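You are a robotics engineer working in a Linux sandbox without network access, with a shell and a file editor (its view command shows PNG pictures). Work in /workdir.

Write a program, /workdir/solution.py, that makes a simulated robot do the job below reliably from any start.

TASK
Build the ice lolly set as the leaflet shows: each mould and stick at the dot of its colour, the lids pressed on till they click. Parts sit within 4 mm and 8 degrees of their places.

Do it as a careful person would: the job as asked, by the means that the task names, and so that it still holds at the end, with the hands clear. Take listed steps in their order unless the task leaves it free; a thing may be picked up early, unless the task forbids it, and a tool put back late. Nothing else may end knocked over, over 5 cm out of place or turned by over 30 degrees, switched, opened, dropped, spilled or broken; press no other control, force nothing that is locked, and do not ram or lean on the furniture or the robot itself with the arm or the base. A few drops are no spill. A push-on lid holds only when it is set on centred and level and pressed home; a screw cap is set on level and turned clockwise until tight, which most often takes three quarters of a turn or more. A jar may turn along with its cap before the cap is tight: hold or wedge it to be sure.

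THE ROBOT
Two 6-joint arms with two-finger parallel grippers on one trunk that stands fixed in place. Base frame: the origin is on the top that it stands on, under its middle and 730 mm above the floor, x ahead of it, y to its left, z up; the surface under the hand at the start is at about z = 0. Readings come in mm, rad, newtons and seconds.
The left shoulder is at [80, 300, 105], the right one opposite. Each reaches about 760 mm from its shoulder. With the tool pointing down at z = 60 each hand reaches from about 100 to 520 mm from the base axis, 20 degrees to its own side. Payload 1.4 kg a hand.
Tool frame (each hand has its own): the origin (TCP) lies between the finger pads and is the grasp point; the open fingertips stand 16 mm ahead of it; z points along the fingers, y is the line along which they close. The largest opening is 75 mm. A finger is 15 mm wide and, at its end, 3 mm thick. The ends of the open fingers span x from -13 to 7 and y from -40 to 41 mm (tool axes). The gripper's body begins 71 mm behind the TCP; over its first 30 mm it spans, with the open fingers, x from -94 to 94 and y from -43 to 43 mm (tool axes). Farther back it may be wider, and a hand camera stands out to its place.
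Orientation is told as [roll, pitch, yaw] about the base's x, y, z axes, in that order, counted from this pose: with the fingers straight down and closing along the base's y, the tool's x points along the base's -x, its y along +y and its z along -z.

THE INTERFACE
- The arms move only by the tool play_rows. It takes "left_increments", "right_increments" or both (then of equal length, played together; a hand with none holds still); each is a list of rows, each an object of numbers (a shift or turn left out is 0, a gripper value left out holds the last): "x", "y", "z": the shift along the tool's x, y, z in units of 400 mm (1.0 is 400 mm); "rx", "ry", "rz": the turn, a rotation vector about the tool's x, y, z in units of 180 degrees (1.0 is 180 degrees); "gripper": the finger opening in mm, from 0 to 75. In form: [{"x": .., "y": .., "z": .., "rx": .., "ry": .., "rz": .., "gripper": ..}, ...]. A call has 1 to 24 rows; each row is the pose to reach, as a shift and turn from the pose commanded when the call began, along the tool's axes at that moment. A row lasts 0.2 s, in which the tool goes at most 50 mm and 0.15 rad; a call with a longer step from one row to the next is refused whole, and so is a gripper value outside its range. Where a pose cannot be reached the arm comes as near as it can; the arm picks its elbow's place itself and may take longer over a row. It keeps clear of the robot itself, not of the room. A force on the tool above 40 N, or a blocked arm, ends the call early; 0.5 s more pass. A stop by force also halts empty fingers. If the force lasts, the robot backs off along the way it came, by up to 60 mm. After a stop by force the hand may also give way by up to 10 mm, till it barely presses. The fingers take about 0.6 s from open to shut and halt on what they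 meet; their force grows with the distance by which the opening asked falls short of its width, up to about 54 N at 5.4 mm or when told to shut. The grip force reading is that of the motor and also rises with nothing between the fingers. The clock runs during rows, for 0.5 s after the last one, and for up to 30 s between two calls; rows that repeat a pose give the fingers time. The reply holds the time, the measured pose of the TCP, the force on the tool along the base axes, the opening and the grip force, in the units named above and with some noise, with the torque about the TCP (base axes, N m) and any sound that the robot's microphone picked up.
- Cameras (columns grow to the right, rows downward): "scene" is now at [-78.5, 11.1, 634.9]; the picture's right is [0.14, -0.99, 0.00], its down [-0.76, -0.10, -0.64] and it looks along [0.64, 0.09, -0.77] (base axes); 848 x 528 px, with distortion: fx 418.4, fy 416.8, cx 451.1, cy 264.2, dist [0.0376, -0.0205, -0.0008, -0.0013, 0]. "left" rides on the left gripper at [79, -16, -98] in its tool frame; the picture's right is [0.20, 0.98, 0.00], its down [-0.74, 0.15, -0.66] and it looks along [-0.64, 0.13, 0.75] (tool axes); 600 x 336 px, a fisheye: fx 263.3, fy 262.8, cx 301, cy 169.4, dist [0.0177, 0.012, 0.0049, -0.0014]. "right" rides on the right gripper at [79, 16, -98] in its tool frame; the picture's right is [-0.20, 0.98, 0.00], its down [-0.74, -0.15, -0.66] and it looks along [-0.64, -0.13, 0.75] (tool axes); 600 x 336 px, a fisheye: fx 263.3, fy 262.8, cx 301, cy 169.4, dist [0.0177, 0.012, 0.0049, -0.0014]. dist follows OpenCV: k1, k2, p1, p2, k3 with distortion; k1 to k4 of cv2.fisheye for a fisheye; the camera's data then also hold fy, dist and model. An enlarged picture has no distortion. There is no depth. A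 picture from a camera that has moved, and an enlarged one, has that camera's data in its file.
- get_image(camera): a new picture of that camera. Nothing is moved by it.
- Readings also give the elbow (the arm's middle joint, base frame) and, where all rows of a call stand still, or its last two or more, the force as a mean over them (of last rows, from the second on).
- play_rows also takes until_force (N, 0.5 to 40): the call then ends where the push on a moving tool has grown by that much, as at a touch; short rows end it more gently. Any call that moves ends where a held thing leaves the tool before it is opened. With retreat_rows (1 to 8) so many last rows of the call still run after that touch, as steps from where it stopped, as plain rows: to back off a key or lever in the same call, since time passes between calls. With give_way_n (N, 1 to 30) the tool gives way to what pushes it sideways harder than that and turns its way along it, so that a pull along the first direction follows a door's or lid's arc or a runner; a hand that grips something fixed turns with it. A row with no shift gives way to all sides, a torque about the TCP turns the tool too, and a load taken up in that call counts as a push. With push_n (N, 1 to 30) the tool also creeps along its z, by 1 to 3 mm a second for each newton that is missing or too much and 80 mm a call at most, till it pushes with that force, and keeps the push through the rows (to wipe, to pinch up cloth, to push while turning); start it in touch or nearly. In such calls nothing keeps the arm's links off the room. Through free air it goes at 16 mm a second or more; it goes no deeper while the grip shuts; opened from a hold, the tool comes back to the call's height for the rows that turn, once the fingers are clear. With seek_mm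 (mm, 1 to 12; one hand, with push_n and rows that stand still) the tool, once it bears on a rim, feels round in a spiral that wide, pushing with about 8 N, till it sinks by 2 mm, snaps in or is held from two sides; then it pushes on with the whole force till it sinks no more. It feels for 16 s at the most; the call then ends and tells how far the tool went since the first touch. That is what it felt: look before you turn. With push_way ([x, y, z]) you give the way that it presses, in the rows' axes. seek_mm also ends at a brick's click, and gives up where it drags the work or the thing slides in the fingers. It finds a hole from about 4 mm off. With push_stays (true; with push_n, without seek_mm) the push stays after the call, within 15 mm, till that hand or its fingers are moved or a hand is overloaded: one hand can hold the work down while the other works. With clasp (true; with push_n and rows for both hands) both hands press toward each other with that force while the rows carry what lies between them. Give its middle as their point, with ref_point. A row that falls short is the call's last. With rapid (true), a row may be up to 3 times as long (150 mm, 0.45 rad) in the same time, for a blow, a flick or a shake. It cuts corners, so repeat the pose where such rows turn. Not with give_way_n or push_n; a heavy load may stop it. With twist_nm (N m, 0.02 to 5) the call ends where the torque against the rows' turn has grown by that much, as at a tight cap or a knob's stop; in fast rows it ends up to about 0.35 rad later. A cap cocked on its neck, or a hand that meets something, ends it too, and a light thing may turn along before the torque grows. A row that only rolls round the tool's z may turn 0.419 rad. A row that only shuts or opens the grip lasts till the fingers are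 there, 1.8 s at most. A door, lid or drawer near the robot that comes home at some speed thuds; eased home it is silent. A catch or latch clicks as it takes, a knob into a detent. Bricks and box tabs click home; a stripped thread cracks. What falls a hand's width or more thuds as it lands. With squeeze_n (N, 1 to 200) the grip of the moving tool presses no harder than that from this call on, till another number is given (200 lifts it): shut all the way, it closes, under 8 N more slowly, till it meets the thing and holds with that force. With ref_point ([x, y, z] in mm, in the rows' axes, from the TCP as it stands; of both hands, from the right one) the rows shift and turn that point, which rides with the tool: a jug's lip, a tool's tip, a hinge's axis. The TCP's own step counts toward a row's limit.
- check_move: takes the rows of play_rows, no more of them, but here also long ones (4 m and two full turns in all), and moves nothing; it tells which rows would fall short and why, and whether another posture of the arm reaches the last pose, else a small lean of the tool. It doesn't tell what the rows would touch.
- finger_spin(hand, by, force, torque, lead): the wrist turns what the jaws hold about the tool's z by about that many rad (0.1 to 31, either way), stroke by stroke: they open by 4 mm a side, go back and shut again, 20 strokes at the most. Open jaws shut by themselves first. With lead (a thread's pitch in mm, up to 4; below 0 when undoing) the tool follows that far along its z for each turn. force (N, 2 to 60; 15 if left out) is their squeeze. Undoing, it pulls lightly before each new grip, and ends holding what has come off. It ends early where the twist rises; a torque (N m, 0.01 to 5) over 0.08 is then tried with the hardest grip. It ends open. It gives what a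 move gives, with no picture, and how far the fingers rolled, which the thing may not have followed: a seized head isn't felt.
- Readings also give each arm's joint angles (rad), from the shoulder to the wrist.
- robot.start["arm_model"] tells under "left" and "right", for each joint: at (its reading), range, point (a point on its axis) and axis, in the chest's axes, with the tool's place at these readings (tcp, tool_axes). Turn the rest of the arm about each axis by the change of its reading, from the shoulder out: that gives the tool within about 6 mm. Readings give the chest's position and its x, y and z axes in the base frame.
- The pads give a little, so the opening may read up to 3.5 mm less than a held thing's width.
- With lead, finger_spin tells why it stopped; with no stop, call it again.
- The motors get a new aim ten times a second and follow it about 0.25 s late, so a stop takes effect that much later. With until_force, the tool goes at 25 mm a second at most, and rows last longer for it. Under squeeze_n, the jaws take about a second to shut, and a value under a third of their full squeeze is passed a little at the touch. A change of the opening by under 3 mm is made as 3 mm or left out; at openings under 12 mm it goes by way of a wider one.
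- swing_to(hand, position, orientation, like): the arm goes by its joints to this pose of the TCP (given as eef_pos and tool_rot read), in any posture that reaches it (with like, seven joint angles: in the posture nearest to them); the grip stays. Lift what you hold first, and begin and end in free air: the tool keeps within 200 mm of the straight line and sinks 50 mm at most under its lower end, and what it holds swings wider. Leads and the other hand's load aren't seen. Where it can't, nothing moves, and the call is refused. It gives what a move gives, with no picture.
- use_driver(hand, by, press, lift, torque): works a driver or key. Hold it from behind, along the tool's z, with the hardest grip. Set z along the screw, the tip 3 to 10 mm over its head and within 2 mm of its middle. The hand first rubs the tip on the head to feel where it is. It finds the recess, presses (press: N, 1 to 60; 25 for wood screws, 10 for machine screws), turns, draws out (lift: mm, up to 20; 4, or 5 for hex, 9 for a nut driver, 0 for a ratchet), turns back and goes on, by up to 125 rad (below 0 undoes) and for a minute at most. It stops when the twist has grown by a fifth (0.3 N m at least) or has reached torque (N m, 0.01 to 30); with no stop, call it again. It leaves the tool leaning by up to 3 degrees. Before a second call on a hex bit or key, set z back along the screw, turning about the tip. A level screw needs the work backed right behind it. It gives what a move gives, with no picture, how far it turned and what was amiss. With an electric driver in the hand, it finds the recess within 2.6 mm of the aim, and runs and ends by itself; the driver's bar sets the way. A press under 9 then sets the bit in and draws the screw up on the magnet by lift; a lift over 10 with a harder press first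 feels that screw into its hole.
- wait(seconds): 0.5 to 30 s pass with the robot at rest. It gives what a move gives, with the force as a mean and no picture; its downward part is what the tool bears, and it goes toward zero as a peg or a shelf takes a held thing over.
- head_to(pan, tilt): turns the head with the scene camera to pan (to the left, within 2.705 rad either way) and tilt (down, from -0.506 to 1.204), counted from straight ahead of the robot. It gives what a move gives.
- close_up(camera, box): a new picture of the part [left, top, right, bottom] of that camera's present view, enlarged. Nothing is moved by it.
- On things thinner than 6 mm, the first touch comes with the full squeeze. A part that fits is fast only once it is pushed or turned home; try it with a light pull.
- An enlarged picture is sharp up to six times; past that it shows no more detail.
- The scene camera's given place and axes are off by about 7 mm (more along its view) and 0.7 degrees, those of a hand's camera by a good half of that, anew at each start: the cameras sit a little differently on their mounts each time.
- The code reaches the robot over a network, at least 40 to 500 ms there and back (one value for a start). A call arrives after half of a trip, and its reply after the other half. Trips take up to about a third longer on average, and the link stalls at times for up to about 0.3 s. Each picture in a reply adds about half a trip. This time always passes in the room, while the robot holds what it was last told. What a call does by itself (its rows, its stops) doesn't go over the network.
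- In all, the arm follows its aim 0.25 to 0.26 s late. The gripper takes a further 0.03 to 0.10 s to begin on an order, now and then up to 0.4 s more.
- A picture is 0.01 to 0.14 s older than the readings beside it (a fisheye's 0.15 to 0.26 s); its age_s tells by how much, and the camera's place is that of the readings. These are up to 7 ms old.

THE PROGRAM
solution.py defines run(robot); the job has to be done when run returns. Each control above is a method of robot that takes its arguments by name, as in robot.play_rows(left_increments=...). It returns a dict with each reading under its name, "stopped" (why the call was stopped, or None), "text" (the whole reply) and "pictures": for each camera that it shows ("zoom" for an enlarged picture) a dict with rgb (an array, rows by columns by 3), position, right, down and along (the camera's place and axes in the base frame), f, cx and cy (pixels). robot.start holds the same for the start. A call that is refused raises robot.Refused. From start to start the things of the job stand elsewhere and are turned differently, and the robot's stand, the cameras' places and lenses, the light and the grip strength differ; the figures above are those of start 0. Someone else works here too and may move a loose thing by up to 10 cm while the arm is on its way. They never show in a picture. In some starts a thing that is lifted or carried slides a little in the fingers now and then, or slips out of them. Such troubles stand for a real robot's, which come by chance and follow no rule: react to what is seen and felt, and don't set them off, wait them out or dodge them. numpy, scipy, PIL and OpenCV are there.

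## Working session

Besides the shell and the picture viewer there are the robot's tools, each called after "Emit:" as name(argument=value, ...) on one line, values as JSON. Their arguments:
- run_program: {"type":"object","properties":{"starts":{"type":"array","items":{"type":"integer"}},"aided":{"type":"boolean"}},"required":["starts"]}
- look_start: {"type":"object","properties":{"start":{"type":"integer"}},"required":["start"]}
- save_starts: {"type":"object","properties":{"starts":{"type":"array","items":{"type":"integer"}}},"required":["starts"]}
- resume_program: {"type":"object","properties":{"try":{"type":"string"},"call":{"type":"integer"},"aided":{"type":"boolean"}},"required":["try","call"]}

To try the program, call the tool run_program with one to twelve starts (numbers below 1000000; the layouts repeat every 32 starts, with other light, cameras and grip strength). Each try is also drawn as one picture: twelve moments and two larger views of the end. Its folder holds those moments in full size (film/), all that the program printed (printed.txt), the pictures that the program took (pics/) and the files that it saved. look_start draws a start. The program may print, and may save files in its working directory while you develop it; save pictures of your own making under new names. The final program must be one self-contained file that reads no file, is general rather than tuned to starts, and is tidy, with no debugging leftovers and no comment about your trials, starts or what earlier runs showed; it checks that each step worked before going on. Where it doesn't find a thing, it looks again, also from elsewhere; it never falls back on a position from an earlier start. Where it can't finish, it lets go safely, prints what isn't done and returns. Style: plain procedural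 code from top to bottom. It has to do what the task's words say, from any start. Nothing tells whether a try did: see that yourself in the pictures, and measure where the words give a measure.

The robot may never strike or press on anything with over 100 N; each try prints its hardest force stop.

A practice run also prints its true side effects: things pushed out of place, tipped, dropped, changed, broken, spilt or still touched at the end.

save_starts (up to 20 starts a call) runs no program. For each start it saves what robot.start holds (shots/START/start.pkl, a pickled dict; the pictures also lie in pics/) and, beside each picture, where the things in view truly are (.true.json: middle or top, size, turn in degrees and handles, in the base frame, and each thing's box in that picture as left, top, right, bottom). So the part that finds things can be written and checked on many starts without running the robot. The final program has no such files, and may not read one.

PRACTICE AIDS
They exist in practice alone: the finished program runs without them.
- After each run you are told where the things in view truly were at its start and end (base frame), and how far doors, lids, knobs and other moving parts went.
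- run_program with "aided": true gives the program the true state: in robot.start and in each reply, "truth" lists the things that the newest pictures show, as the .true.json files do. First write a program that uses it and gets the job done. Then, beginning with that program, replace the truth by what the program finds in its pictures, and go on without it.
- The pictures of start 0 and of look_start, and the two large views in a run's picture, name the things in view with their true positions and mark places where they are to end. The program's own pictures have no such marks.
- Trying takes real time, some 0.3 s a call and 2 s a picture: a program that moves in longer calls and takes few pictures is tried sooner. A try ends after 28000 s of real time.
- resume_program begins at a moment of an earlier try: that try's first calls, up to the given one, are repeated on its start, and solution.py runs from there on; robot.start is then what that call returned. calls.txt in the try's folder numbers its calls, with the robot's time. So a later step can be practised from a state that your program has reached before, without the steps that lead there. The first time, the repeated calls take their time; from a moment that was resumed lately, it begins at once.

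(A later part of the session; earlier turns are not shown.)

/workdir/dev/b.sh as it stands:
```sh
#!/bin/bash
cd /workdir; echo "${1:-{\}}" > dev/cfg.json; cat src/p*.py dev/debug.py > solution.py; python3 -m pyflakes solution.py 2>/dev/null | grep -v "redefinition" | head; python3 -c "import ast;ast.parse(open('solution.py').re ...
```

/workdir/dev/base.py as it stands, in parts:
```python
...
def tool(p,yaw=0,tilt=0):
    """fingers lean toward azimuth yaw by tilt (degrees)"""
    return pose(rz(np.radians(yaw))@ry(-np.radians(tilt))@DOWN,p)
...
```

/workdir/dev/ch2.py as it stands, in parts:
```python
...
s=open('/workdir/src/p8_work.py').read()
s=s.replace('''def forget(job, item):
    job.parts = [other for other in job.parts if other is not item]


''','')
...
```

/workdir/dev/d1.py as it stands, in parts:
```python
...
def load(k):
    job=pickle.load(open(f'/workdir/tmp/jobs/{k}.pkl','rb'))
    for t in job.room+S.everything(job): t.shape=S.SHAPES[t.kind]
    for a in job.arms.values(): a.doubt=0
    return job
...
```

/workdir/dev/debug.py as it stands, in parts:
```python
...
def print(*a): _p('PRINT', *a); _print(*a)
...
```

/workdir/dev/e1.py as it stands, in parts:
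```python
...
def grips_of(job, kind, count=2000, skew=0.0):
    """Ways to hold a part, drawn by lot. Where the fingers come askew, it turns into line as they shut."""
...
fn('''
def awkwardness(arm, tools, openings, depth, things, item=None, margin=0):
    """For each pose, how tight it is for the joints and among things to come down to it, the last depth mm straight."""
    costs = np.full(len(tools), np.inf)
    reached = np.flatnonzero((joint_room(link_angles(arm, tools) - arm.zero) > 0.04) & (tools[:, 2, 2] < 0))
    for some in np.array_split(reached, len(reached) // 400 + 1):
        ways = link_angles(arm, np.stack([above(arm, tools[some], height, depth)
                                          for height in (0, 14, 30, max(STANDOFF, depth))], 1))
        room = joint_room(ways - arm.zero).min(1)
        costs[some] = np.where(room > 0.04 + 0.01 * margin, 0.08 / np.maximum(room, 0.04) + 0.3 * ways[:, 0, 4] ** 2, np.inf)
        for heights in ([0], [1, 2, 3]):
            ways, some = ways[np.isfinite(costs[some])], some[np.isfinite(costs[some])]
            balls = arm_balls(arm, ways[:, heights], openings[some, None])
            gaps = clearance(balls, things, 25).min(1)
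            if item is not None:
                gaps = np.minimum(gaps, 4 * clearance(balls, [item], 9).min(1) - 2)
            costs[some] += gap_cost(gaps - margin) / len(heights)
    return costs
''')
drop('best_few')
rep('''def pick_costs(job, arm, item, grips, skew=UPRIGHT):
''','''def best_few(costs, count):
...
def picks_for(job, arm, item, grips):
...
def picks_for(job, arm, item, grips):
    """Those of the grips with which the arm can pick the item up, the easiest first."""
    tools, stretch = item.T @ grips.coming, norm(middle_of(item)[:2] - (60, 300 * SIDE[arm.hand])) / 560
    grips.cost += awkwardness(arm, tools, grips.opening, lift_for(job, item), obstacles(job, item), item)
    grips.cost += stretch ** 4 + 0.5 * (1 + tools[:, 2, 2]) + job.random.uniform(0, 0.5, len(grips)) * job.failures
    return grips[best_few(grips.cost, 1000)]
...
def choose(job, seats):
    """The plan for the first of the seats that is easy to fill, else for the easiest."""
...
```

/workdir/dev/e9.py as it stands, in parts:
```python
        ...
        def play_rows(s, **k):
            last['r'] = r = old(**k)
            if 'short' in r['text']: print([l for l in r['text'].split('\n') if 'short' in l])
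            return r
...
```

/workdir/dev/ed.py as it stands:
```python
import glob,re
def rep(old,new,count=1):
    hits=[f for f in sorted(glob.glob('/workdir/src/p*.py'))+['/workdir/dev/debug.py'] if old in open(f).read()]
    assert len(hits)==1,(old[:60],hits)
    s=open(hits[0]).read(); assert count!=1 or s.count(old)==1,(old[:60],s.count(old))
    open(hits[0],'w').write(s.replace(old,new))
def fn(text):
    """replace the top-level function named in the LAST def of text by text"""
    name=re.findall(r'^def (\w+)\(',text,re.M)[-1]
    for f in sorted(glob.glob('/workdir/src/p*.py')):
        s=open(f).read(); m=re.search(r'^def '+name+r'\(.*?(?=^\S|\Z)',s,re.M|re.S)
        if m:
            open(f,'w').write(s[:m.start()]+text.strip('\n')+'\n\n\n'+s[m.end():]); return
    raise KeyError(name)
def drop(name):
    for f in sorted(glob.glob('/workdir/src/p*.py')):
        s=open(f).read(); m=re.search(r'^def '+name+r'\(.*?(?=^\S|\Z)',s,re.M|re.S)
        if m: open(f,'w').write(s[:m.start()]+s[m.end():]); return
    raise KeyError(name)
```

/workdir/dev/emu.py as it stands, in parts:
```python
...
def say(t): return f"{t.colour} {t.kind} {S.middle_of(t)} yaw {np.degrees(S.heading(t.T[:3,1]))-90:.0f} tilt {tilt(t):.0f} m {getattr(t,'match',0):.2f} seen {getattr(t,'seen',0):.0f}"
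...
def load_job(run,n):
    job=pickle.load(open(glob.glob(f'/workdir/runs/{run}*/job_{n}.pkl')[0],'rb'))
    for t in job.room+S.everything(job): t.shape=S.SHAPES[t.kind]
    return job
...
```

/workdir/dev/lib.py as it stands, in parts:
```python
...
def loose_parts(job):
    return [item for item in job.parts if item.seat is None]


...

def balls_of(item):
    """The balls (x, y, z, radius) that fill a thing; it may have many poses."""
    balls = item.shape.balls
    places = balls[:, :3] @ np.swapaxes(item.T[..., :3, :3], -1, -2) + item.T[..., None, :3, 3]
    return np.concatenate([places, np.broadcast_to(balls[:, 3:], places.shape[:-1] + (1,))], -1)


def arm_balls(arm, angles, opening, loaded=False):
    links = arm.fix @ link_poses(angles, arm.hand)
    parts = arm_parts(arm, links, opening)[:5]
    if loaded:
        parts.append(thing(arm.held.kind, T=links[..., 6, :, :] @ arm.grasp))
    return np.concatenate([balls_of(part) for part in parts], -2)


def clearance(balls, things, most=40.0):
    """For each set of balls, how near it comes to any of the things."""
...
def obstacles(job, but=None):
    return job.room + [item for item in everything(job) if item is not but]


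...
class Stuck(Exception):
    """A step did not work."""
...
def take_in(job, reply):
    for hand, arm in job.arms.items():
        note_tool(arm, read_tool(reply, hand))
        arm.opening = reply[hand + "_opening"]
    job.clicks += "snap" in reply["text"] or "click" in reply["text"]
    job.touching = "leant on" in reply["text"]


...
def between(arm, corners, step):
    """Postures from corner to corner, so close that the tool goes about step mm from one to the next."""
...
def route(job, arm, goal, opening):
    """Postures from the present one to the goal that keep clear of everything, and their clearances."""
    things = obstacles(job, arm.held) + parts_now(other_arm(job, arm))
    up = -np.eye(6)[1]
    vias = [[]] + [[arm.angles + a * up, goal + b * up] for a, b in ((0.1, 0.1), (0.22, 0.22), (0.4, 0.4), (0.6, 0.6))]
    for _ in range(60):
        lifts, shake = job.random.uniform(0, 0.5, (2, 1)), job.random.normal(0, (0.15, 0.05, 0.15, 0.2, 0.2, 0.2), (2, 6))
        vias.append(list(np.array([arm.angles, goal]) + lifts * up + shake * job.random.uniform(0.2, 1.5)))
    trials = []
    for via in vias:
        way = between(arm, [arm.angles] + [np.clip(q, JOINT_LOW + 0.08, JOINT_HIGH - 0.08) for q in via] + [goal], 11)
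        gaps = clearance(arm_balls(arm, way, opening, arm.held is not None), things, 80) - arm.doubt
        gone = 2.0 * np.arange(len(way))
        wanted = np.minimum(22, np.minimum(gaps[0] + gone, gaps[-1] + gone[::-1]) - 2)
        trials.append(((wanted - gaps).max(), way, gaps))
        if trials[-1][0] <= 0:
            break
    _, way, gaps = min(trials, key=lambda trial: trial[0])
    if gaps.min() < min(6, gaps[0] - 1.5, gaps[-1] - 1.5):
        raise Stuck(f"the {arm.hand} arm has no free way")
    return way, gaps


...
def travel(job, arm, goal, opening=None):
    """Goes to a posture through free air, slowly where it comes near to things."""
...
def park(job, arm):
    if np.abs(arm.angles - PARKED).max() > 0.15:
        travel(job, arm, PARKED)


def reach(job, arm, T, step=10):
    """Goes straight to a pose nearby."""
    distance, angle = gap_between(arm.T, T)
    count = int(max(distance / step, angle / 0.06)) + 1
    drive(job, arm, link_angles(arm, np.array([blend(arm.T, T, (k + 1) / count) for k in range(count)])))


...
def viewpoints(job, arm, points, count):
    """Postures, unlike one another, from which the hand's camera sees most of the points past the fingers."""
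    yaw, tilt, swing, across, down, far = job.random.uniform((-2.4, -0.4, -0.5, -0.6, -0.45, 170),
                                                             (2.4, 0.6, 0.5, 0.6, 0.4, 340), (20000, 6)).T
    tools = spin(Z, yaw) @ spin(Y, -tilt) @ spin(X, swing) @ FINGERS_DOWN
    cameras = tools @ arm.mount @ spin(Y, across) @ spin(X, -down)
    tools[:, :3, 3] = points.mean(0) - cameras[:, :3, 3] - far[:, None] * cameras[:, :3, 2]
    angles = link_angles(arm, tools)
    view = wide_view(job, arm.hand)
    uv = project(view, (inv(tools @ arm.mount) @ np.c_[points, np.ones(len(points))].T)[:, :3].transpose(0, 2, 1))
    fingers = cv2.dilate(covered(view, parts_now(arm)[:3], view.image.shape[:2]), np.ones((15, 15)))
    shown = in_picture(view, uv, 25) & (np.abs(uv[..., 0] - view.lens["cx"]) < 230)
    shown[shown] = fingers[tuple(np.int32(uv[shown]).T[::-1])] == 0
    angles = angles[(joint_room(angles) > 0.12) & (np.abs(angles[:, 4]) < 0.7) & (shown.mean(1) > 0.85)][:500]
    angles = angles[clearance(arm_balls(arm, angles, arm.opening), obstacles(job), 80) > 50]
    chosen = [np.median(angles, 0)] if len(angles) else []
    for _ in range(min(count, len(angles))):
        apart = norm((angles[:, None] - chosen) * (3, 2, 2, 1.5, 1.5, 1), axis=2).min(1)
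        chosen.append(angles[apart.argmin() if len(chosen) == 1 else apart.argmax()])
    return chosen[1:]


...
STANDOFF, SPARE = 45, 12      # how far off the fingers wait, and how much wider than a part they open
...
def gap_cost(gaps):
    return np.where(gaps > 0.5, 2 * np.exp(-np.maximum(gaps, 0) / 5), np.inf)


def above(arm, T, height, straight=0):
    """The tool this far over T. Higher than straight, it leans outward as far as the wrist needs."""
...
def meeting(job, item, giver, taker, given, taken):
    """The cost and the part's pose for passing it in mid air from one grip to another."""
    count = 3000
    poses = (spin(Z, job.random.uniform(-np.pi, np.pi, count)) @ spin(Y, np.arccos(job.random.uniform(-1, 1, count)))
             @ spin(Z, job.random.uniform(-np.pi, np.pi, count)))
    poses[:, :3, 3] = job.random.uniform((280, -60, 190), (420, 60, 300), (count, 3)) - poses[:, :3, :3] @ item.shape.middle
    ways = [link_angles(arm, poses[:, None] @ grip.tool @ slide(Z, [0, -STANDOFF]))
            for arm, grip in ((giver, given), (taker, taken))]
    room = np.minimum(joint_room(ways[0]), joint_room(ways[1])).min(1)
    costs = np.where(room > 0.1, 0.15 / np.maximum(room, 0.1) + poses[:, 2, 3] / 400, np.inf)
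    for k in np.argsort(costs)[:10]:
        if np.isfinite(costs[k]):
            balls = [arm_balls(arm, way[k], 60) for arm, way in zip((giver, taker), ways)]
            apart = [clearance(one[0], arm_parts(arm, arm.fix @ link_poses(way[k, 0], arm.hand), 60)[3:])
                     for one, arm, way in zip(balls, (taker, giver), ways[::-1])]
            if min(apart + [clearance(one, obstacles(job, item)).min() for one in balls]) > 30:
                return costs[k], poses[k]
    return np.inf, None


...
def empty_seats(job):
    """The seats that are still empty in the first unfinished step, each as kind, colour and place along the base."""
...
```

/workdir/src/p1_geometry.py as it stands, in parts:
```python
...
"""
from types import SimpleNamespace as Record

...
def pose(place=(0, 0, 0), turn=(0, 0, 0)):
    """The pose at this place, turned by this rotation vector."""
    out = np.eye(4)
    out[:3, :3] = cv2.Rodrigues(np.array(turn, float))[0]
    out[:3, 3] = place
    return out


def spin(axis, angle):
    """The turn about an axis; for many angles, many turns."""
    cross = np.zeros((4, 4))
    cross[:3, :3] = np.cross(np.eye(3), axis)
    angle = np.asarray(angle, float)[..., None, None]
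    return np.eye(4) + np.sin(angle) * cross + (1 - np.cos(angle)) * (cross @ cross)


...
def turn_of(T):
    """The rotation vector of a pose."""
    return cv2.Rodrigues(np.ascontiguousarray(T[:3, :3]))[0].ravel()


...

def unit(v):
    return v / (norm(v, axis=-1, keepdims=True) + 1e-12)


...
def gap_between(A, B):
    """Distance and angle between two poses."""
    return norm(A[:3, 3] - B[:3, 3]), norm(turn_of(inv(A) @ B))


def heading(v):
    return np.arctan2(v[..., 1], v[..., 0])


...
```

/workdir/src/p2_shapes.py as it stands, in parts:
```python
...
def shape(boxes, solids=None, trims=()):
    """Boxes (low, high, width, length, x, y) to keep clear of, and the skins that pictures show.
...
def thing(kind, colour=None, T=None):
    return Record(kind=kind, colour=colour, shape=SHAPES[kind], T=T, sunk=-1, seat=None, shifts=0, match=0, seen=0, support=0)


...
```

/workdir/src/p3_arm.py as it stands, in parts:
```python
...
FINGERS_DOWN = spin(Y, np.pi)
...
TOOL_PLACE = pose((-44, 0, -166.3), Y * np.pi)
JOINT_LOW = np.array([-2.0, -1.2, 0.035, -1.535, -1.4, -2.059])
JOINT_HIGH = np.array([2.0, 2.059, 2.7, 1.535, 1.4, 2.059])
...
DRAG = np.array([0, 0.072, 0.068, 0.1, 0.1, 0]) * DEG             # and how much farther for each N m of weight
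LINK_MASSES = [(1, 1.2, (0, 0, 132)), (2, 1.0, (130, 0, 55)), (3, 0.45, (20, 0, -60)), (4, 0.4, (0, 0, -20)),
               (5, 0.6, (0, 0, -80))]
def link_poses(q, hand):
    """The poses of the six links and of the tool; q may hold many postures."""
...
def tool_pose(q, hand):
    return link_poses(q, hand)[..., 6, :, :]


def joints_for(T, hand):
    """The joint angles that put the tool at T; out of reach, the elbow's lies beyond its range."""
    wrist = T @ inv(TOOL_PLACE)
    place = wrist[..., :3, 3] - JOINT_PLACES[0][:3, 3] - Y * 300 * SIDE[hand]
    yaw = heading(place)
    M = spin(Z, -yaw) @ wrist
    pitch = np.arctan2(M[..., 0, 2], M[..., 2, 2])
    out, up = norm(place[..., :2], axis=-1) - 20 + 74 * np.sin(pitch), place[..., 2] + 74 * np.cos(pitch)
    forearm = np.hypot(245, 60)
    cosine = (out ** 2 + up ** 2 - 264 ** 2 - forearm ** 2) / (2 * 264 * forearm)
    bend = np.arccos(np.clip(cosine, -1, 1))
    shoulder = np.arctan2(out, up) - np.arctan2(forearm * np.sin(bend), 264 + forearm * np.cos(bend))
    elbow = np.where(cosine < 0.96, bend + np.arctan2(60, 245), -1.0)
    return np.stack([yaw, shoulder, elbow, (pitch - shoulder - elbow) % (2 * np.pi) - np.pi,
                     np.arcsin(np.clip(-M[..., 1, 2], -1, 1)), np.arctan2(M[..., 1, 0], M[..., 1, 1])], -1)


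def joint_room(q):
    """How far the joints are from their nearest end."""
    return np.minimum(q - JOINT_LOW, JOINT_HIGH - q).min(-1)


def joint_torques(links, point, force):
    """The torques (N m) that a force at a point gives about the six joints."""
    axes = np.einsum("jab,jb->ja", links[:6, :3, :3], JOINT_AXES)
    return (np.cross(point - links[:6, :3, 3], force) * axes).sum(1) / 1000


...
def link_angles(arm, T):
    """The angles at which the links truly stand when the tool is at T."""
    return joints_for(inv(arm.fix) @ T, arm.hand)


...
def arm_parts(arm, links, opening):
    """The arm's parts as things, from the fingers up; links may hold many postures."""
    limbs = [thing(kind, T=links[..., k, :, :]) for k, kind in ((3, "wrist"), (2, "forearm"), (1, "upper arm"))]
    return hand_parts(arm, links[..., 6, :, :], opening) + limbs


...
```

```bash
cd /workdir/dev; cat > d4.py <<'EOF'
from emu import *
from scipy.optimize import minimize
o=pickle.load(open('/workdir/runs/037_start1/probe.pkl','rb'))
q=np.array([a for a,t in o]); ok=np.array([t.startswith('every') for a,t in o]); bad=np.array(['no clear' in t for a,t in o])
q,ok=q[ok|bad],ok[ok|bad]
L=S.link_poses(q,'left'); tool=L[:,6]
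def seg(p,a,b):
    t=np.clip(((p-a)*(b-a)).sum(-1)/((b-a)**2).sum(-1),0,1); return np.linalg.norm(p-a-t[...,None]*(b-a),axis=-1)
pt=lambda T,p:(T@np.r_[p,1])[:,:3]
base=(np.array([60,300,0.]),np.array([60,300,105.])); up=(L[:,1,:3,3],L[:,2,:3,3])
F={}
for n,p in dict(tcp=(0,0,0),fing=(-30,0,-40),palm=(-44,0,-76),pback=(-90,0,-76),motor=(-44,0,-130),wrist=(-44,0,-166),cam=(87,-17,-111)).items():
    F[n+'_base']=seg(pt(tool,p),*base); F[n+'_up']=seg(pt(tool,p),*up)
for k,v in F.items(): print(k,'ok min',np.sort(v[ok])[:6],' n bad below',(v[~ok]<v[ok].min()).sum(),'of',(~ok).sum())
arm=S.Record(hand='left',fix=np.eye(4))
trunk=S.thing('trunk',T=np.eye(4))
for op in (60,):
  parts=S.arm_parts(arm,L,op)
  G=np.array([[S.clearance(S.balls_of(p),[trunk],200) for p in parts[:4]],[[S.clearance(S.balls_of(p)[k],[S.thing('upper arm',T=L[k,1])],200) for k in range(len(q))] for p in parts[:4]]])
  G=np.array([[G[i,:2].min(0),G[i,2],G[i,3]] for i in range(2)]).reshape(6,-1)
  for n,v in zip(['fing_b','palm_b','wrist_b','fing_u','palm_u','wrist_u'],G): print(n,'ok min',np.sort(v[ok])[:8],' n bad below',(v[~ok]<v[ok].min()).sum())
  un=~ok&(G>G[:,ok].min(1)[:,None]).all(0); print(un.sum())
  for k in np.flatnonzero(un)[:25]: print(tool[k,:3,3],q[k],G[:,k])
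EOF
python3 d4.py
```

```text
tcp_base ok min [77.5 85.4 85.9 87.2 88.7 90.5]  n bad below 37 of 172
tcp_up ok min [59.7 74.3 78.  86.8 90.6 91.8]  n bad below 2 of 172
fing_base ok min [112.8 115.9 120.7 126.9 127.2 127.7]  n bad below 68 of 172
fing_up ok min [ 93.3  98.1 108.1 109.5 110.6 112. ]  n bad below 51 of 172
palm_base ok min [136.1 136.3 136.4 136.6 136.8 137.8]  n bad below 80 of 172
palm_up ok min [117.4 118.5 118.5 118.7 118.9 119.3]  n bad below 78 of 172
pback_base ok min [141.7 148.9 153.  154.1 163.7 165.7]  n bad below 26 of 172
pback_up ok min [124.9 131.9 135.8 141.1 144.2 147.1]  n bad below 26 of 172
motor_base ok min [137.4 137.5 141.2 145.3 148.2 148.7]  n bad below 44 of 172
motor_up ok min [121.4 124.  125.6 127.1 129.3 129.3]  n bad below 46 of 172
wrist_base ok min [148.4 149.5 155.2 156.2 162.8 164.9]  n bad below 26 of 172
wrist_up ok min [135.4 138.5 139.2 140.  144.5 145. ]  n bad below 37 of 172
cam_base ok min [82.6 82.7 85.2 85.2 86.4 88.5]  n bad below 72 of 172
cam_up ok min [57.8 59.2 59.5 63.1 63.7 65.6]  n bad below 84 of 172
fing_b ok min [-7.7 -4.5 -1.2  1.2  2.5  5.2  6.2  6.9]  n bad below 58
palm_b ok min [-10.8  -5.7  -2.6  -0.4   4.1   5.2   6.1   7.6]  n bad below 60
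wrist_b ok min [38.8 42.7 43.5 44.3 44.4 46.6 47.  50.2]  n bad below 22
fing_u ok min [-0.  -0.   0.4  1.9  2.2  4.2  4.3  4.3]  n bad below 41
palm_u ok min [-11.3 -11.  -10.   -9.9  -9.5  -8.9  -7.   -4.3]  n bad below 79
wrist_u ok min [53.4 56.5 57.2 58.1 62.6 63.  65.  67.8]  n bad below 37
38
[100.1 179.8  28.6] [-1.1  0.4  2.1  1.4  0.1  1.2] [ 35.2  36.2 119.7  50.6  74.6 126.5]
[149.5 359.3  66.9] [ 0.  -0.3  2.4  1.3  0.2 -0.6] [13.6 30.6 89.5  7.3  3.6 85.8]
[254.8 278.7  61.4] [ 0.3 -0.6  2.6  0.7 -0.6 -0.2] [97.9 -7.3 69.1 81.5  6.9 81.5]
[ 93.  412.5  65.1] [ 1.  -0.2  2.3  1.3  0.  -0.8] [ 19.9  38.8  99.2  21.   27.1 104.4]
[101.8 408.8  37.2] [ 1.   0.1  2.3  1.4 -0.1 -1.3] [ 23.6  59.2 115.8  29.9  55.1 109.4]
[ 88.4 396.2  74.1] [ 1.3 -1.1  2.6  1.2  0.1  0.5] [ 0.3 -7.1 52.5 13.3 -7.4 54.5]
[ 76.3 412.4  26.6] [0.8 0.  2.4 1.2 0.6 0.7] [47.8 19.2 85.3 29.6 -7.  89.4]
[ 85.8 167.5  43.6] [-1.3 -0.7  2.6  1.   0.2  1.2] [17.7 27.7 49.3 37.3 31.  59. ]
[198.9 248.   40.1] [-0.8 -0.4  2.5  1.   0.5  0.5] [67.1  0.2 65.8 47.1 -1.5 84.4]
[111.  400.8  39.9] [ 1.  -0.4  2.5  1.1  0.3  0.9] [24.5 27.7 65.4 16.5 24.6 80.5]
[ 98.9 414.5  46.6] [ 0.8 -0.3  2.5  1.2  0.1 -0.9] [11.9 25.4 68.6 14.9 26.2 84.2]
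[ 33.1 435.5  19.9] [ 1.3 -0.3  2.6  0.9  0.2 -0.6] [42.2 -6.1 76.7 53.8  4.3 78.7]
[101.7 412.2  32.7] [ 0.5  0.3  2.3  1.3  0.3 -0.9] [ 13.6  44.2 111.7  19.2  43.3 100.3]
[153.6 321.7  59.5] [-0.3 -0.3  2.4  1.3  0.2 -0.5] [10.7 23.2 80.3  6.5 -9.6 82.5]
[121.  204.4  25. ] [-0.8 -0.1  2.4  1.2 -0.4 -1.4] [12.5 29.6 78.4 21.  35.5 88.3]
[ 71.5 420.2  63.8] [ 0.3 -0.1  2.6  1.2  0.6 -0.3] [-6.8 -1.9 56.9  8.4 -9.8 53.9]
[ 93.7 396.6  16.9] [ 1.3 -0.4  2.6  1.1 -0.3 -1.1] [ 4.5 21.1 61.4 26.2 21.8 65.8]
[ 71.6 404.1  25.8] [ 0.5  0.2  2.5  1.1  0.4 -0.6] [-7.1  9.1 76.7 14.1 15.4 72.7]
[ 97.7 163.4  49.7] [-1.1 -0.7  2.6  1.  -0.4 -0.9] [31.9 13.  47.9 34.6 13.4 64.3]
[128.8 242.4  10.9] [-0.8  0.6  2.2  1.3 -0.1 -0.7] [  2.6  60.7 137.4  44.5  23.6 122. ]
[ 64.2 194.4  36.9] [-1.  -0.   2.4  1.2 -0.1  0.9] [16.  34.9 81.   9.8 25.8 86.7]
[123.8 224.7  22. ] [-0.8  0.   2.4  1.4 -0.3 -1.8] [-5.  34.3 87.7 13.7 38.3 89.3]
[101.5 407.7  12.5] [ 0.7  0.2  2.4  1.2  0.1 -1.4] [13.4 44.6 98.7 27.9 47.5 96.4]
[125.9 220.6  64.8] [-1.1  0.1  2.2  1.4  0.1 -0.1] [ 24.9  43.  107.2  39.   -7.7 114.8]
[168.8 290.7  43.9] [-0.4 -0.6  2.6  1.2  0.4  1.2] [ 6.  12.9 45.3 11.8 10.2 57.5]
```

```bash
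cd /workdir/dev; cat >> d4.py <<'EOF'
print('-----')
from scipy.optimize import differential_evolution
def gap(x,pts):
    g=[]
    for p,r in pts:
        P=pt(tool,p); g+= [seg(P,np.array([60,300,0.]),np.array([60,300,x[0]]))-r-x[1], seg(P,*up)-r-x[2]]
    return np.min(g,0)
def model(x): return gap(x,[((x[3],0,x[4]),x[5]),((x[6],0,x[7]),x[8]),((87,-17,-111),x[9]),((0,0,0),x[10])])
def loss(x):
    g=model(x); return np.where(ok,np.log1p(np.exp(-g/3)),np.log1p(np.exp(g/3))).sum()
r=differential_evolution(loss,[(40,160),(60,60.1),(20,70),(-60,10),(-110,-40),(40,100),(-60,10),(-70,0),(20,90),(10,50),(0,50)],seed=0,maxiter=150,tol=1e-4)
print(r.x,r.fun); g=model(r.x); print('ok lowest',np.sort(g[ok])[:15]); print('bad highest',np.sort(g[~ok])[::-1][:15])
# the lid at the shoulder
for qq in ([-0.3,0,2.3,1.4,0.2,-0.3],): print(qq)
EOF
python3 d4.py | sed -n '/-----/,$p'
```

```text
-----
[ 78.7  60.   23.5 -47.2 -51.3  75.1 -48.2 -46.4  84.8  34.   25.3] 104.58630086499082
ok lowest [-8.  -7.2 -7.2 -6.4 -6.1 -3.4 -2.4 -2.2 -1.5 -1.4  0.1  0.1  0.3  0.4  1.2]
bad highest [100.7  30.2  25.3  13.8   8.4   8.3   7.    5.2   4.4   4.2   1.3   0.5  -0.7  -1.1  -1.3]
[-0.3, 0, 2.3, 1.4, 0.2, -0.3]
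```

```bash
cd /workdir/dev; cat > e2.py <<'EOF'
from ed import *
rep('''def joint_torques(links''','''def body_room(q):
    """How far the hand is from where the robot halts it, short of its own shoulder and upper arm."""
    links, gaps = link_poses(q, "left"), []
    for k, low, high, radius in ((0, -105, -26, 60), (1, 0, 264, 24)):
        balls = placed(inv(links[..., k, :, :]) @ links[..., 6, :, :], GUARDED)
        balls[..., 2] -= np.clip(balls[..., 2], low, high)
        gaps.append((norm(balls[..., :3], axis=-1) - balls[..., 3] - radius).min(-1))
    return np.minimum(*gaps)


def room_at(q):
    """How far the arm can go on from this posture, in rad."""
    return np.minimum(joint_room(q), body_room(q) / 150)


def joint_torques(links''')
rep('''LINK_MASSES = ''','''GUARDED = np.array([(-47, 0, -48, 85), (87, 0, -111, 38), (0, 0, 0, 25.0)])     # balls round the hand
LINK_MASSES = ''')
rep('''def unit(v):''','''def placed(T, balls):
    """Balls (x, y, z, radius) carried to a pose, or to each of many."""
    places = balls[:, :3] @ np.swapaxes(T[..., :3, :3], -1, -2) + T[..., None, :3, 3]
    return np.concatenate([places, np.broadcast_to(balls[:, 3:], places.shape[:-1] + (1,))], -1)


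def unit(v):''')
fn('''
def balls_of(item):
    return placed(item.T, item.shape.balls)
''')
rep("JOINT_LOW = np.array([-2.0, -1.2, 0.035,","JOINT_LOW = np.array([-2.0, -1.2, 0.45,")
rep("np.where(cosine < 0.96, bend + np.arctan2(60, 245), -1.0)","bend + np.arctan2(60, 245) - np.maximum(cosine - 1, 0)")
fn('''
def awkwardness(arm, tools, openings, depth, things, item=None, margin=0):
    """For each pose, how tight it is for the joints and among things to come down to it, the last depth mm straight."""
    costs = np.full(len(tools), np.inf)
    reached = np.flatnonzero((joint_room(link_angles(arm, tools) - arm.zero) > 0.04) & (tools[:, 2, 2] < 0))
    for some in np.array_split(reached, len(reached) // 400 + 1):
        ways = link_angles(arm, np.stack([above(arm, tools[some], height, depth)
                                          for height in sorted({0, 14, 30, STANDOFF, depth})], 1))
        room, stretch = room_at(ways - arm.zero).min(1), np.maximum(1.1 - ways[..., 2].min(1), 0)
        costs[some] = np.where(room > 0.04 + 0.01 * margin, 0.08 / np.maximum(room, 0.04), np.inf)
        costs[some] += 0.3 * ways[:, 0, 4] ** 2 + 5 * stretch ** 2
        for heights in (slice(1), slice(1, None)):
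            ways, some = ways[np.isfinite(costs[some])], some[np.isfinite(costs[some])]
            balls = arm_balls(arm, ways[:, heights], openings[some, None])
            gaps = clearance(balls, things, 25).min(1)
            if item is not None:
                gaps = np.minimum(gaps, 4 * clearance(balls, [item], 9).min(1) - 2)
            costs[some] += gap_cost(gaps - margin) / balls.shape[1]
    return costs
''')
rep("room = np.minimum(joint_room(ways[0]), joint_room(ways[1])).min(1)","room = np.minimum(room_at(ways[0]), room_at(ways[1])).min(1)")
rep("angles = angles[(joint_room(angles) > 0.12)","angles = angles[(room_at(angles) > 0.12)")
rep("""things, 80) - arm.doubt
""","""things, 80) - arm.doubt
        gaps = np.minimum(gaps, body_room(way - arm.zero))
""")
fn('''
def swing(job, arm, command):
    """Commands a posture close by outright, as rows count from the commanded pose."""
    T = tool_pose(command, arm.hand) @ inv(FINGERS_DOWN)
    turn = np.arctan2(T[2, 1], T[2, 2]), -np.arcsin(T[2, 0]), heading(T[:3, 0])
    take_in(job, job.robot.swing_to(hand=arm.hand, position=T[:3, 3].tolist(), orientation=np.array(turn).tolist()))
    arm.command = command


def play(job, arm, commands, opening=None, **options):
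    """Takes the motors through these angles, a row for each."""
    commands = between(arm, [arm.command, *commands], 40)
    for first in range(0, len(commands) - 1, 24):
        part = commands[first:first + 25]
        rows = [dict(zip(("x", "y", "z", "rx", "ry", "rz"), np.r_[step[:3, 3] / 400, turn_of(step) / np.pi].tolist()))
                for step in inv(tool_pose(part[0], arm.hand)) @ tool_pose(part[1:], arm.hand)]
        if opening is not None:
            rows[0]["gripper"] = float(np.clip(opening, 0, 75))
        try:
            reply = job.robot.play_rows(**{arm.hand + "_increments": rows}, **options)
            take_in(job, reply)
            short = re.search(r"out of reach.*?row (\\d+)", reply["text"])
            arm.command = arm.q if short or reply["stopped"] else part[-1]
            if short:
                swing(job, arm, part[int(short[1]) - 1])
        except job.robot.Refused as why:
            raise Stuck(f"the {arm.hand} arm refuses: {why}")
        if short or reply["stopped"]:
            raise Stuck(f"the {arm.hand} arm was stopped: {reply['stopped'] or 'out of reach'}")
''')
rep("from types import","import re\nfrom types import")
EOF
python3 e2.py; cat > d5.py <<'EOF'
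from emu import *
job=load_job('036_start1',557)
item=[t for t in S.loose_parts(job) if t.kind=='lid'][0]; print(say(item))
for hand,arm in job.arms.items():
  for n,sk in ((2000,0),(40000,24*S.DEG)):
    p=S.picks_for(job,arm,item,S.grips_of(job,'lid',n,sk)); print(hand,n,len(p))
    for g in p[:4]:
        T=item.T@g.coming; q=S.link_angles(arm,T)-arm.zero; print('   ',round(g.cost,1),g.width,T[:3,3],np.round(T[:3,2]*100),np.round(q*100),round(S.body_room(q)),round(np.degrees(S.gap_between(g.tool,g.coming)[1])))
p=S.choose(job,S.empty_seats(job)); print(p.cost,p.arm.hand,p.x,p.meeting is not None)
EOF
python3 d5.py
```

```text
white lid [154.7 316.    7.5] yaw -218 tilt 0 m 1.00 seen 164
left 2000 0
left 40000 0
right 2000 0
right 40000 0Traceback (most recent call last):
  File "/workdir/dev/d5.py", line 9, in <module>
    p=S.choose(job,S.empty_seats(job)); print(p.cost,p.arm.hand,p.x,p.meeting is not None)
  File "/workdir/dev/lib.py", line 1489, in choose
    raise Stuck(f"no {seats[0][0]} can be taken hold of")
lib.Stuck: no lid can be taken hold of
```

```bash
cd /workdir/dev; cat > d5.py <<'EOF'
from emu import *
job=load_job('036_start1',557)
item=[t for t in S.loose_parts(job) if t.kind=='lid'][0]; print(say(item))
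for hand,arm in job.arms.items():
  for n,sk in ((20000,0),(200000,30*S.DEG)):
    g=S.grips_of(job,'lid',n,sk); T=item.T@g.coming; q=S.link_angles(arm,T)-arm.zero
    ok=(S.joint_room(q)>0.0)&(T[:,2,2]<0); g,T,q=g[ok],T[ok],q[ok]
    if not len(g): print(hand,n,'none'); continue
    ok=S.clearance(S.arm_balls(arm,q+arm.zero,g.opening),[job.room[0]])>0; g,T,q=g[ok],T[ok],q[ok]
    b=S.body_room(q); print(hand,n,len(g))
    for k in np.argsort(-np.minimum(b,S.joint_room(q)*300))[:7]:
        parts=S.arm_parts(arm,arm.fix@S.link_poses(q[k]+arm.zero,hand),g.opening[k])
        G=np.array([[S.clearance(S.balls_of(p),[o]) for o in S.obstacles(job,item)] for p in parts[:5]]); i,j=np.unravel_index(G.argmin(),G.shape)
        print('   ',g.width[k],T[k,:3,3],np.round(T[k,:3,2]*100),np.round(q[k]*100),'body',round(b[k]),'skew',round(np.degrees(S.gap_between(g.tool[k],g.coming[k])[1])),round(G.min()),parts[i].kind,S.obstacles(job,item)[j].kind)
EOF
python3 d5.py; python3 - <<'EOF'
import json,glob
for f in sorted(glob.glob('/workdir/shots/*/'))[:3]: print(f)
EOF
```

```text
white lid [154.7 316.    7.5] yaw -218 tilt 0 m 1.00 seen 164
left 20000 674
    28.0 [158.4 320.8  20.9] [-39. -51. -77.] [ 64.  27. 234. 117. -18.  21.] body 2 skew 0 -11 ('finger', -1) stick tray
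    28.0 [158.1 320.5  20.4] [-39. -51. -77.] [ 64.  27. 235. 117. -18.  21.] body 2 skew 0 -11 ('finger', -1) stick tray
    28.0 [157.9 320.2  19.8] [-40. -51. -76.] [ 64.  28. 235. 117. -18.  21.] body 2 skew 0 -12 ('finger', -1) stick tray
    28.0 [158.3 320.6  20.7] [-39. -50. -77.] [ 64.  26. 235. 117. -18.  21.] body 2 skew 0 -11 ('finger', -1) stick tray
    28.0 [157.9 320.1  19.8] [-39. -50. -77.] [ 64.  27. 235. 116. -18.  21.] body 2 skew 0 -12 ('finger', -1) stick tray
    48.0 [160.  311.8  21.4] [-52.  40. -76.] [-37.  27. 235. 117.  17. -22.] body 2 skew 0 -19 wrist deck
    28.0 [158.6 321.1  21.9] [-38. -49. -79.] [ 64.  24. 235. 116. -17.  22.] body 2 skew 0 -11 ('finger', -1) stick tray
left 200000 4272
    28.0 [159.2 317.   21.9] [-48. -18. -86.] [ 36.  12. 237. 115.  -1.  39.] body 11 skew 16 -27 ('palm', 1) stick
    28.0 [159.2 318.4  22.3] [-44. -30. -85.] [ 48.  13. 237. 115.  -7.  39.] body 11 skew 9 -14 ('palm', 1) stick
    28.0 [159.3 318.9  20.9] [-47. -37. -80.] [ 54.  23. 235. 117.  -9.  41.] body 11 skew 10 -14 ('finger', -1) stick tray
    28.0 [159.6 318.2  21.2] [-49. -31. -82.] [ 49.  19. 235. 117.  -5.  48.] body 11 skew 13 -15 ('finger', -1) stick tray
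    28.0 [159.2 318.7  21.2] [-46. -35. -82.] [ 53.  19. 236. 116.  -8.  42.] body 10 skew 10 -14 ('finger', -1) stick tray
    28.0 [158.5 318.2  20.2] [-45. -34. -82.] [ 52.  18. 237. 115.  -8.  38.] body 10 skew 9 -13 ('finger', -1) stick tray
    28.0 [158.8 319.   20.3] [-46. -40. -79.] [ 56.  23. 235. 117. -11.  37.] body 10 skew 8 -13 ('finger', -1) stick tray
right 20000 35
    28.0 [149.5 309.4  15.5] [ 46.  58. -67.] [150.  98.  99.  48. -46. -40.] body 278 skew 0 -33 ('palm', -1) trunk
    28.0 [149.4 309.2  15.3] [ 47.  60. -65.] [151.  96. 104.  42. -47. -40.] body 285 skew 0 -34 ('palm', -1) trunk
    28.0 [149.5 309.4  15.8] [ 45.  57. -69.] [150. 100.  94.  52. -45. -41.] body 272 skew 0 -36 ('palm', -1) trunk
    28.0 [148.6 308.3  16.5] [ 46.  59. -66.] [151.  96. 103.  44. -47. -40.] body 283 skew 0 -34 ('palm', -1) trunk
    28.0 [148.5 308.2  16.6] [ 46.  59. -66.] [151.  96. 103.  43. -47. -40.] body 284 skew 0 -34 ('palm', -1) trunk
    28.0 [148.2 307.7  17.1] [ 46.  59. -66.] [151.  96. 104.  44. -47. -40.] body 284 skew 0 -34 ('palm', -1) trunk
    28.0 [148.4 307.9  16.7] [ 47.  60. -65.] [151.  95. 106.  41. -47. -40.] body 287 skew 0 -35 ('palm', -1) trunk
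right 200000 230
    48.0 [159.3 305.7  17. ] [-32.  71. -63.] [130.  95. 107.  40.  49.  50.] body 296 skew 28 -12 ('finger', 1) trunk
    28.0 [153.3 305.3  17.6] [  9.  74. -67.] [140.  87. 121.  27.   0.   2.] body 288 skew 30 -15 ('finger', 1) trunk
    28.0 [153.4 307.9  15.5] [ 11.  72. -68.] [141.  90. 115.  31.  -3.   3.] body 282 skew 29 -16 ('finger', 1) trunk
    28.0 [152.8 305.3  17. ] [ 13.  75. -64.] [142.  85. 127.  19.  -5.   1.] body 297 skew 28 -17 ('finger', 1) trunk
    28.0 [152.9 306.6  16.4] [ 14.  73. -67.] [142.  87. 121.  26.  -6.  -0.] body 289 skew 27 -17 ('finger', 1) trunk
    28.0 [152.9 307.4  15.4] [ 15.  74. -65.] [142.  87. 124.  22.  -6.  -1.] body 294 skew 26 -17 ('finger', 1) trunk
    28.0 [153.  307.5  16. ] [ 14.  71. -69.] [142.  90. 115.  32.  -6.  -1.] body 281 skew 27 -17 ('finger', 1) trunk
/workdir/shots/0/
/workdir/shots/1/
/workdir/shots/10/
```

```bash
cd /workdir/dev; cat > d5.py <<'EOF'
from emu import *
job=load_job('036_start1',557)
item=[t for t in S.loose_parts(job) if t.kind=='lid'][0]; print(say(item))
out={}
for hand,arm in job.arms.items():
    g=S.grips_of(job,'lid',600000,45*S.DEG); T=item.T@g.coming; q=S.link_angles(arm,T)-arm.zero
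    ok=(S.joint_room(q)>0.01)&(T[:,2,2]<0); g,T,q=g[ok],T[ok],q[ok]
    ok=S.body_room(q)>-25; g,T,q=g[ok],T[ok],q[ok]
    obs=[o for o in S.obstacles(job,item) if o.kind!='trunk']
    c=np.concatenate([S.clearance(S.arm_balls(arm,q[i]+arm.zero,g.opening[i]),obs) for i in np.array_split(np.arange(len(q)),len(q)//500+1)])
    ok=c>0; g,T,q,c=g[ok],T[ok],q[ok],c[ok]
    b=S.body_room(q); print(hand,len(g))
    sk=np.degrees([S.gap_between(a,b_)[1] for a,b_ in zip(g.tool,g.coming)])
    o=np.argsort(-b+sk/3) if hand=='left' else np.argsort(sk-c)
    for k in o[:14]: print('   ',g.width[k],T[k,:3,3],np.round(T[k,:3,2]*100),np.round(q[k]*100),'body',round(b[k]),'skew',round(sk[k]),'clear',round(c[k]),'trunk',S.clearance(S.arm_balls(arm,q[k]+arm.zero,g.opening[k]),[job.room[1]]).round())
    out[hand]=(q[o[:150]],sk[o[:150]],g.opening[o[:150]],c[o[:150]])
pickle.dump(out,open('../tmp/cands.pkl','wb'))
EOF
python3 d5.py; python3 -c "
import cv2,glob
f=sorted(glob.glob('/workdir/runs/036_start1/pics/*'))
print([x.split('/')[-1] for x in f if x.endswith('png')][-22:])"
```

```text
white lid [154.7 316.    7.5] yaw -218 tilt 0 m 1.00 seen 164
left 3362
    48.0 [159.2 313.2  22.2] [-46.  30. -84.] [-32.  13. 240. 114.  13. -31.] body 4 skew 3 clear 1 trunk 18.0
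    48.0 [158.3 314.   22.5] [-40.  25. -88.] [-29.   3. 244. 111.  11. -35.] body 3 skew 3 clear 1 trunk 8.0
    48.0 [158.4 313.8  22. ] [-42.  28. -87.] [-31.   7. 243. 112.  12. -33.] body 3 skew 2 clear 2 trunk 12.0
    48.0 [157.9 314.2  21.7] [-40.  25. -88.] [-29.   3. 244. 111.  11. -35.] body 3 skew 3 clear 1 trunk 8.0
    48.0 [158.5 315.2  21.4] [-45.  18. -88.] [-22.   6. 242. 113.   6. -46.] body 4 skew 9 clear 0 trunk 16.0
    48.0 [157.2 314.9  19.8] [-41.  24. -88.] [-28.   4. 245. 110.  10. -37.] body 2 skew 4 clear 1 trunk 8.0
    48.0 [157.5 315.   20.7] [-40.  21. -89.] [-26.   1. 245. 111.   9. -40.] body 3 skew 5 clear 0 trunk 8.0
    48.0 [156.4 315.   17.9] [-42.  29. -86.] [-31.   7. 245. 110.  13. -32.] body 1 skew 2 clear 1 trunk 8.0
    48.0 [158.  313.9  22.4] [-38.  26. -89.] [-31.   1. 245. 111.  12. -33.] body 1 skew 2 clear 2 trunk 6.0
    48.0 [156.5 315.   18.6] [-39.  26. -88.] [-30.   3. 246. 109.  12. -34.] body 1 skew 2 clear 1 trunk 4.0
    48.0 [157.6 314.2  22.9] [-34.  23. -91.] [-29.  -6. 247. 110.  11. -35.] body 1 skew 2 clear 2 trunk -0.0
    48.0 [156.4 315.3  19.3] [-35.  22. -91.] [-27.  -4. 248. 108.  10. -38.] body 0 skew 3 clear 1 trunk -2.0
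    48.0 [156.5 315.5  19.2] [-37.  20. -91.] [-25.  -3. 247. 109.   9. -40.] body 1 skew 4 clear 0 trunk 1.0
    48.0 [157.4 314.2  20.7] [-39.  28. -88.] [-31.   4. 245. 110.  13. -32.] body 0 skew 1 clear 3 trunk 6.0
right 657
    28.0 [148.8 308.5  19.1] [ 39.  50. -78.] [148. 120.  48.  91. -38. -44.] body 213 skew 0 clear 3 trunk -26.0
    28.0 [148.5 308.1  18.9] [ 41.  52. -75.] [149. 110.  69.  76. -40. -43.] body 237 skew 0 clear 3 trunk -30.0
    28.0 [148.5 308.1  18.9] [ 41.  52. -75.] [149. 110.  69.  76. -40. -43.] body 237 skew 0 clear 3 trunk -30.0
    28.0 [148.5 308.1  18.8] [ 41.  52. -75.] [149. 109.  71.  75. -40. -43.] body 239 skew 0 clear 3 trunk -30.0
    28.0 [148.7 308.3  18.9] [ 40.  51. -76.] [149. 113.  63.  80. -39. -44.] body 230 skew 0 clear 3 trunk -29.0
    28.0 [148.5 308.1  18.7] [ 41.  53. -74.] [149. 108.  73.  72. -40. -43.] body 243 skew 0 clear 3 trunk -31.0
    28.0 [148.6 308.2  18.8] [ 40.  52. -75.] [149. 111.  68.  77. -40. -43.] body 235 skew 0 clear 3 trunk -30.0
    28.0 [148.3 307.8  18.5] [ 42.  54. -73.] [150. 104.  82.  65. -42. -42.] body 253 skew 0 clear 3 trunk -33.0
    28.0 [148.5 308.1  18.7] [ 41.  53. -74.] [149. 108.  74.  72. -41. -43.] body 243 skew 0 clear 3 trunk -31.0
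    28.0 [148.7 308.4  18.9] [ 40.  51. -76.] [149. 114.  60.  83. -39. -44.] body 226 skew 0 clear 3 trunk -28.0
    28.0 [148.8 308.5  18.9] [ 39.  50. -77.] [148. 117.  54.  87. -38. -44.] body 220 skew 0 clear 3 trunk -27.0
    28.0 [148.3 307.8  18.4] [ 43.  55. -72.] [150. 103.  85.  63. -43. -42.] body 257 skew 0 clear 3 trunk -34.0
    28.0 [148.7 308.4  18.7] [ 40.  51. -76.] [149. 112.  64.  80. -39. -44.] body 231 skew 0 clear 3 trunk -29.0
    28.0 [148.4 308.   18.5] [ 42.  54. -73.] [149. 106.  78.  68. -41. -43.] body 249 skew 0 clear 3 trunk -32.0
['639_zoom.png', '640_zoom.png', '641_zoom.png', '642_zoom.png', '643_zoom.png', '646_zoom.png', '647_zoom.png', '650_scene.png', '651_scene.png', '652_zoom.png', '653_zoom.png', '654_scene.png', '655_zoom.png', '659_zoom.png', '660_zoom.png', '671_scene.png', '675_zoom.png', '676_zoom.png', '687_scene.png', '693_zoom.png', '694_zoom.png', '706_scene.png']
```

```bash
cd /workdir/dev; cat > x3.py <<'EOF'
def _rows(arm, Ts):
    steps = inv(tool_pose(arm.command, arm.hand)) @ Ts
    return [dict(zip(("x", "y", "z", "rx", "ry", "rz"), np.r_[s[:3, 3] / 400, turn_of(s) / np.pi].tolist())) for s in steps]
def experiment(job):
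    arm = job.arms['left']; rng = np.random.default_rng(2)
    park(job, job.arms['right'])
    travel(job, arm, np.array([-0.4, -0.1, 2.0, 1.1, 0, 0]), 60)
    qs = _pk.load(open('/workdir/tmp/cands.pkl', 'rb'))['left'][0]
    n = 400000
    a, r, z, yaw, tilt, sw = rng.uniform((-1, 60, 10, -2, -0.9, -0.6), (0.3, 200, 90, 2, 0.8, 0.6), (n, 6)).T
    T = spin(Z, a + yaw) @ spin(Y, -tilt) @ spin(X, sw) @ FINGERS_DOWN
    T[:, :3, 3] = np.c_[60 + r * np.cos(a), 300 + r * np.sin(a), z]
    q = joints_for(T, 'left'); ok = (joint_room(q) > 0.05) & (np.abs(q[:, 0] + 0.4) < 0.7) & (np.abs(body_room(q)) < 20)
    q = np.vstack([qs, q[ok][:1000]]); out = []
    for k in range(len(q)):
        r = job.robot.check_move(left_increments=_rows(arm, tool_pose(q[k:k + 1], 'left')))
        out.append((q[k], r['text']))
    _pk.dump(out, open('probe.pkl', 'wb'))
EOF
./b.sh '{"resume":"/workdir/runs/036_start1/job_557.pkl","exp":"/workdir/dev/x3.py","text":1}'
```

```text
{"resume":"/workdir/runs/036_start1/job_557.pkl","exp":"/workdir/dev/x3.py","text":1}
```

Emit:
resume_program(try="036_start1", call=557)

```text
start 1: the program ran to its end; ended at 669 s after 1151 calls; force stops 0; side effects: none; picture: runs/038_start1/film.png
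truly, at the start (base frame, mm): lolly stand base middle [331.0, 42.0, 13.0], turned -79.0 degrees; end frame middle [370.0, -266.0, 43.0], turned 0.0 degrees; end frame middle [435.0, -266.0, 43.0], turned 0.0 degrees; mould deck middle [340.0, -170.0, 24.0], turned 0.0 degrees; lolly mould middle [360.0, 466.0, 38.0], turned -90.0 degrees; lolly stick middle [393.0, 344.0, 58.0], turned 0.0 degrees; lolly mould middle [527.0, 409.0, 38.0], turned -147.0 degrees; lolly stick middle [287.0, 344.0, 58.0], turned 0.0 degrees; lolly mould middle [280.0, 500.0, 38.0], turned -67.0 degrees; lolly stick middle [449.0, 344.0, 58.0], turned 0.0 degrees; lolly mould middle [394.0, 418.0, 47.0], turned 0.0 degrees; lolly stick middle [341.0, 344.0, 58.0], turned 0.0 degrees; lolly mould middle [233.0, 489.0, 11.0], turned -89.0 degrees; lolly stick middle [233.0, 344.0, 58.0], turned 0.0 degrees; lolly filler middle [281.0, -351.0, 32.0], turned 62.0 degrees; drip lid middle [282.0, 291.0, 17.0], turned -12.0 degrees
truly, at the end (base frame, mm): lolly stand base middle [331.0, 42.0, 13.0], turned -79.0 degrees; end frame middle [305.0, 171.0, 46.0], turned 101.0 degrees; end frame middle [357.0, -88.0, 46.0], turned 101.0 degrees; mould deck middle [332.0, 41.0, 65.0], turned -79.0 degrees; lolly mould middle [313.0, 140.0, 50.0], turned -79.0 degrees; lolly stick middle [395.0, 344.0, 58.0], turned 0.0 degrees; lolly mould middle [320.0, 101.0, 50.0], turned 101.0 degrees; lolly stick middle [287.0, 344.0, 58.0], turned 0.0 degrees; lolly mould middle [328.0, 60.0, 50.0], turned -79.0 degrees; lolly stick middle [449.0, 344.0, 58.0], turned 0.0 degrees; lolly mould middle [336.0, 21.0, 50.0], turned -79.0 degrees; lolly stick middle [341.0, 344.0, 58.0], turned 0.0 degrees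; lolly mould middle [343.0, -18.0, 50.0], turned -79.0 degrees; lolly stick middle [233.0, 344.0, 58.0], turned 0.0 degrees; lolly filler middle [281.0, -351.0, 32.0], turned 62.0 degrees; drip lid middle [320.0, 101.0, 89.0], turned 102.0 degrees
```

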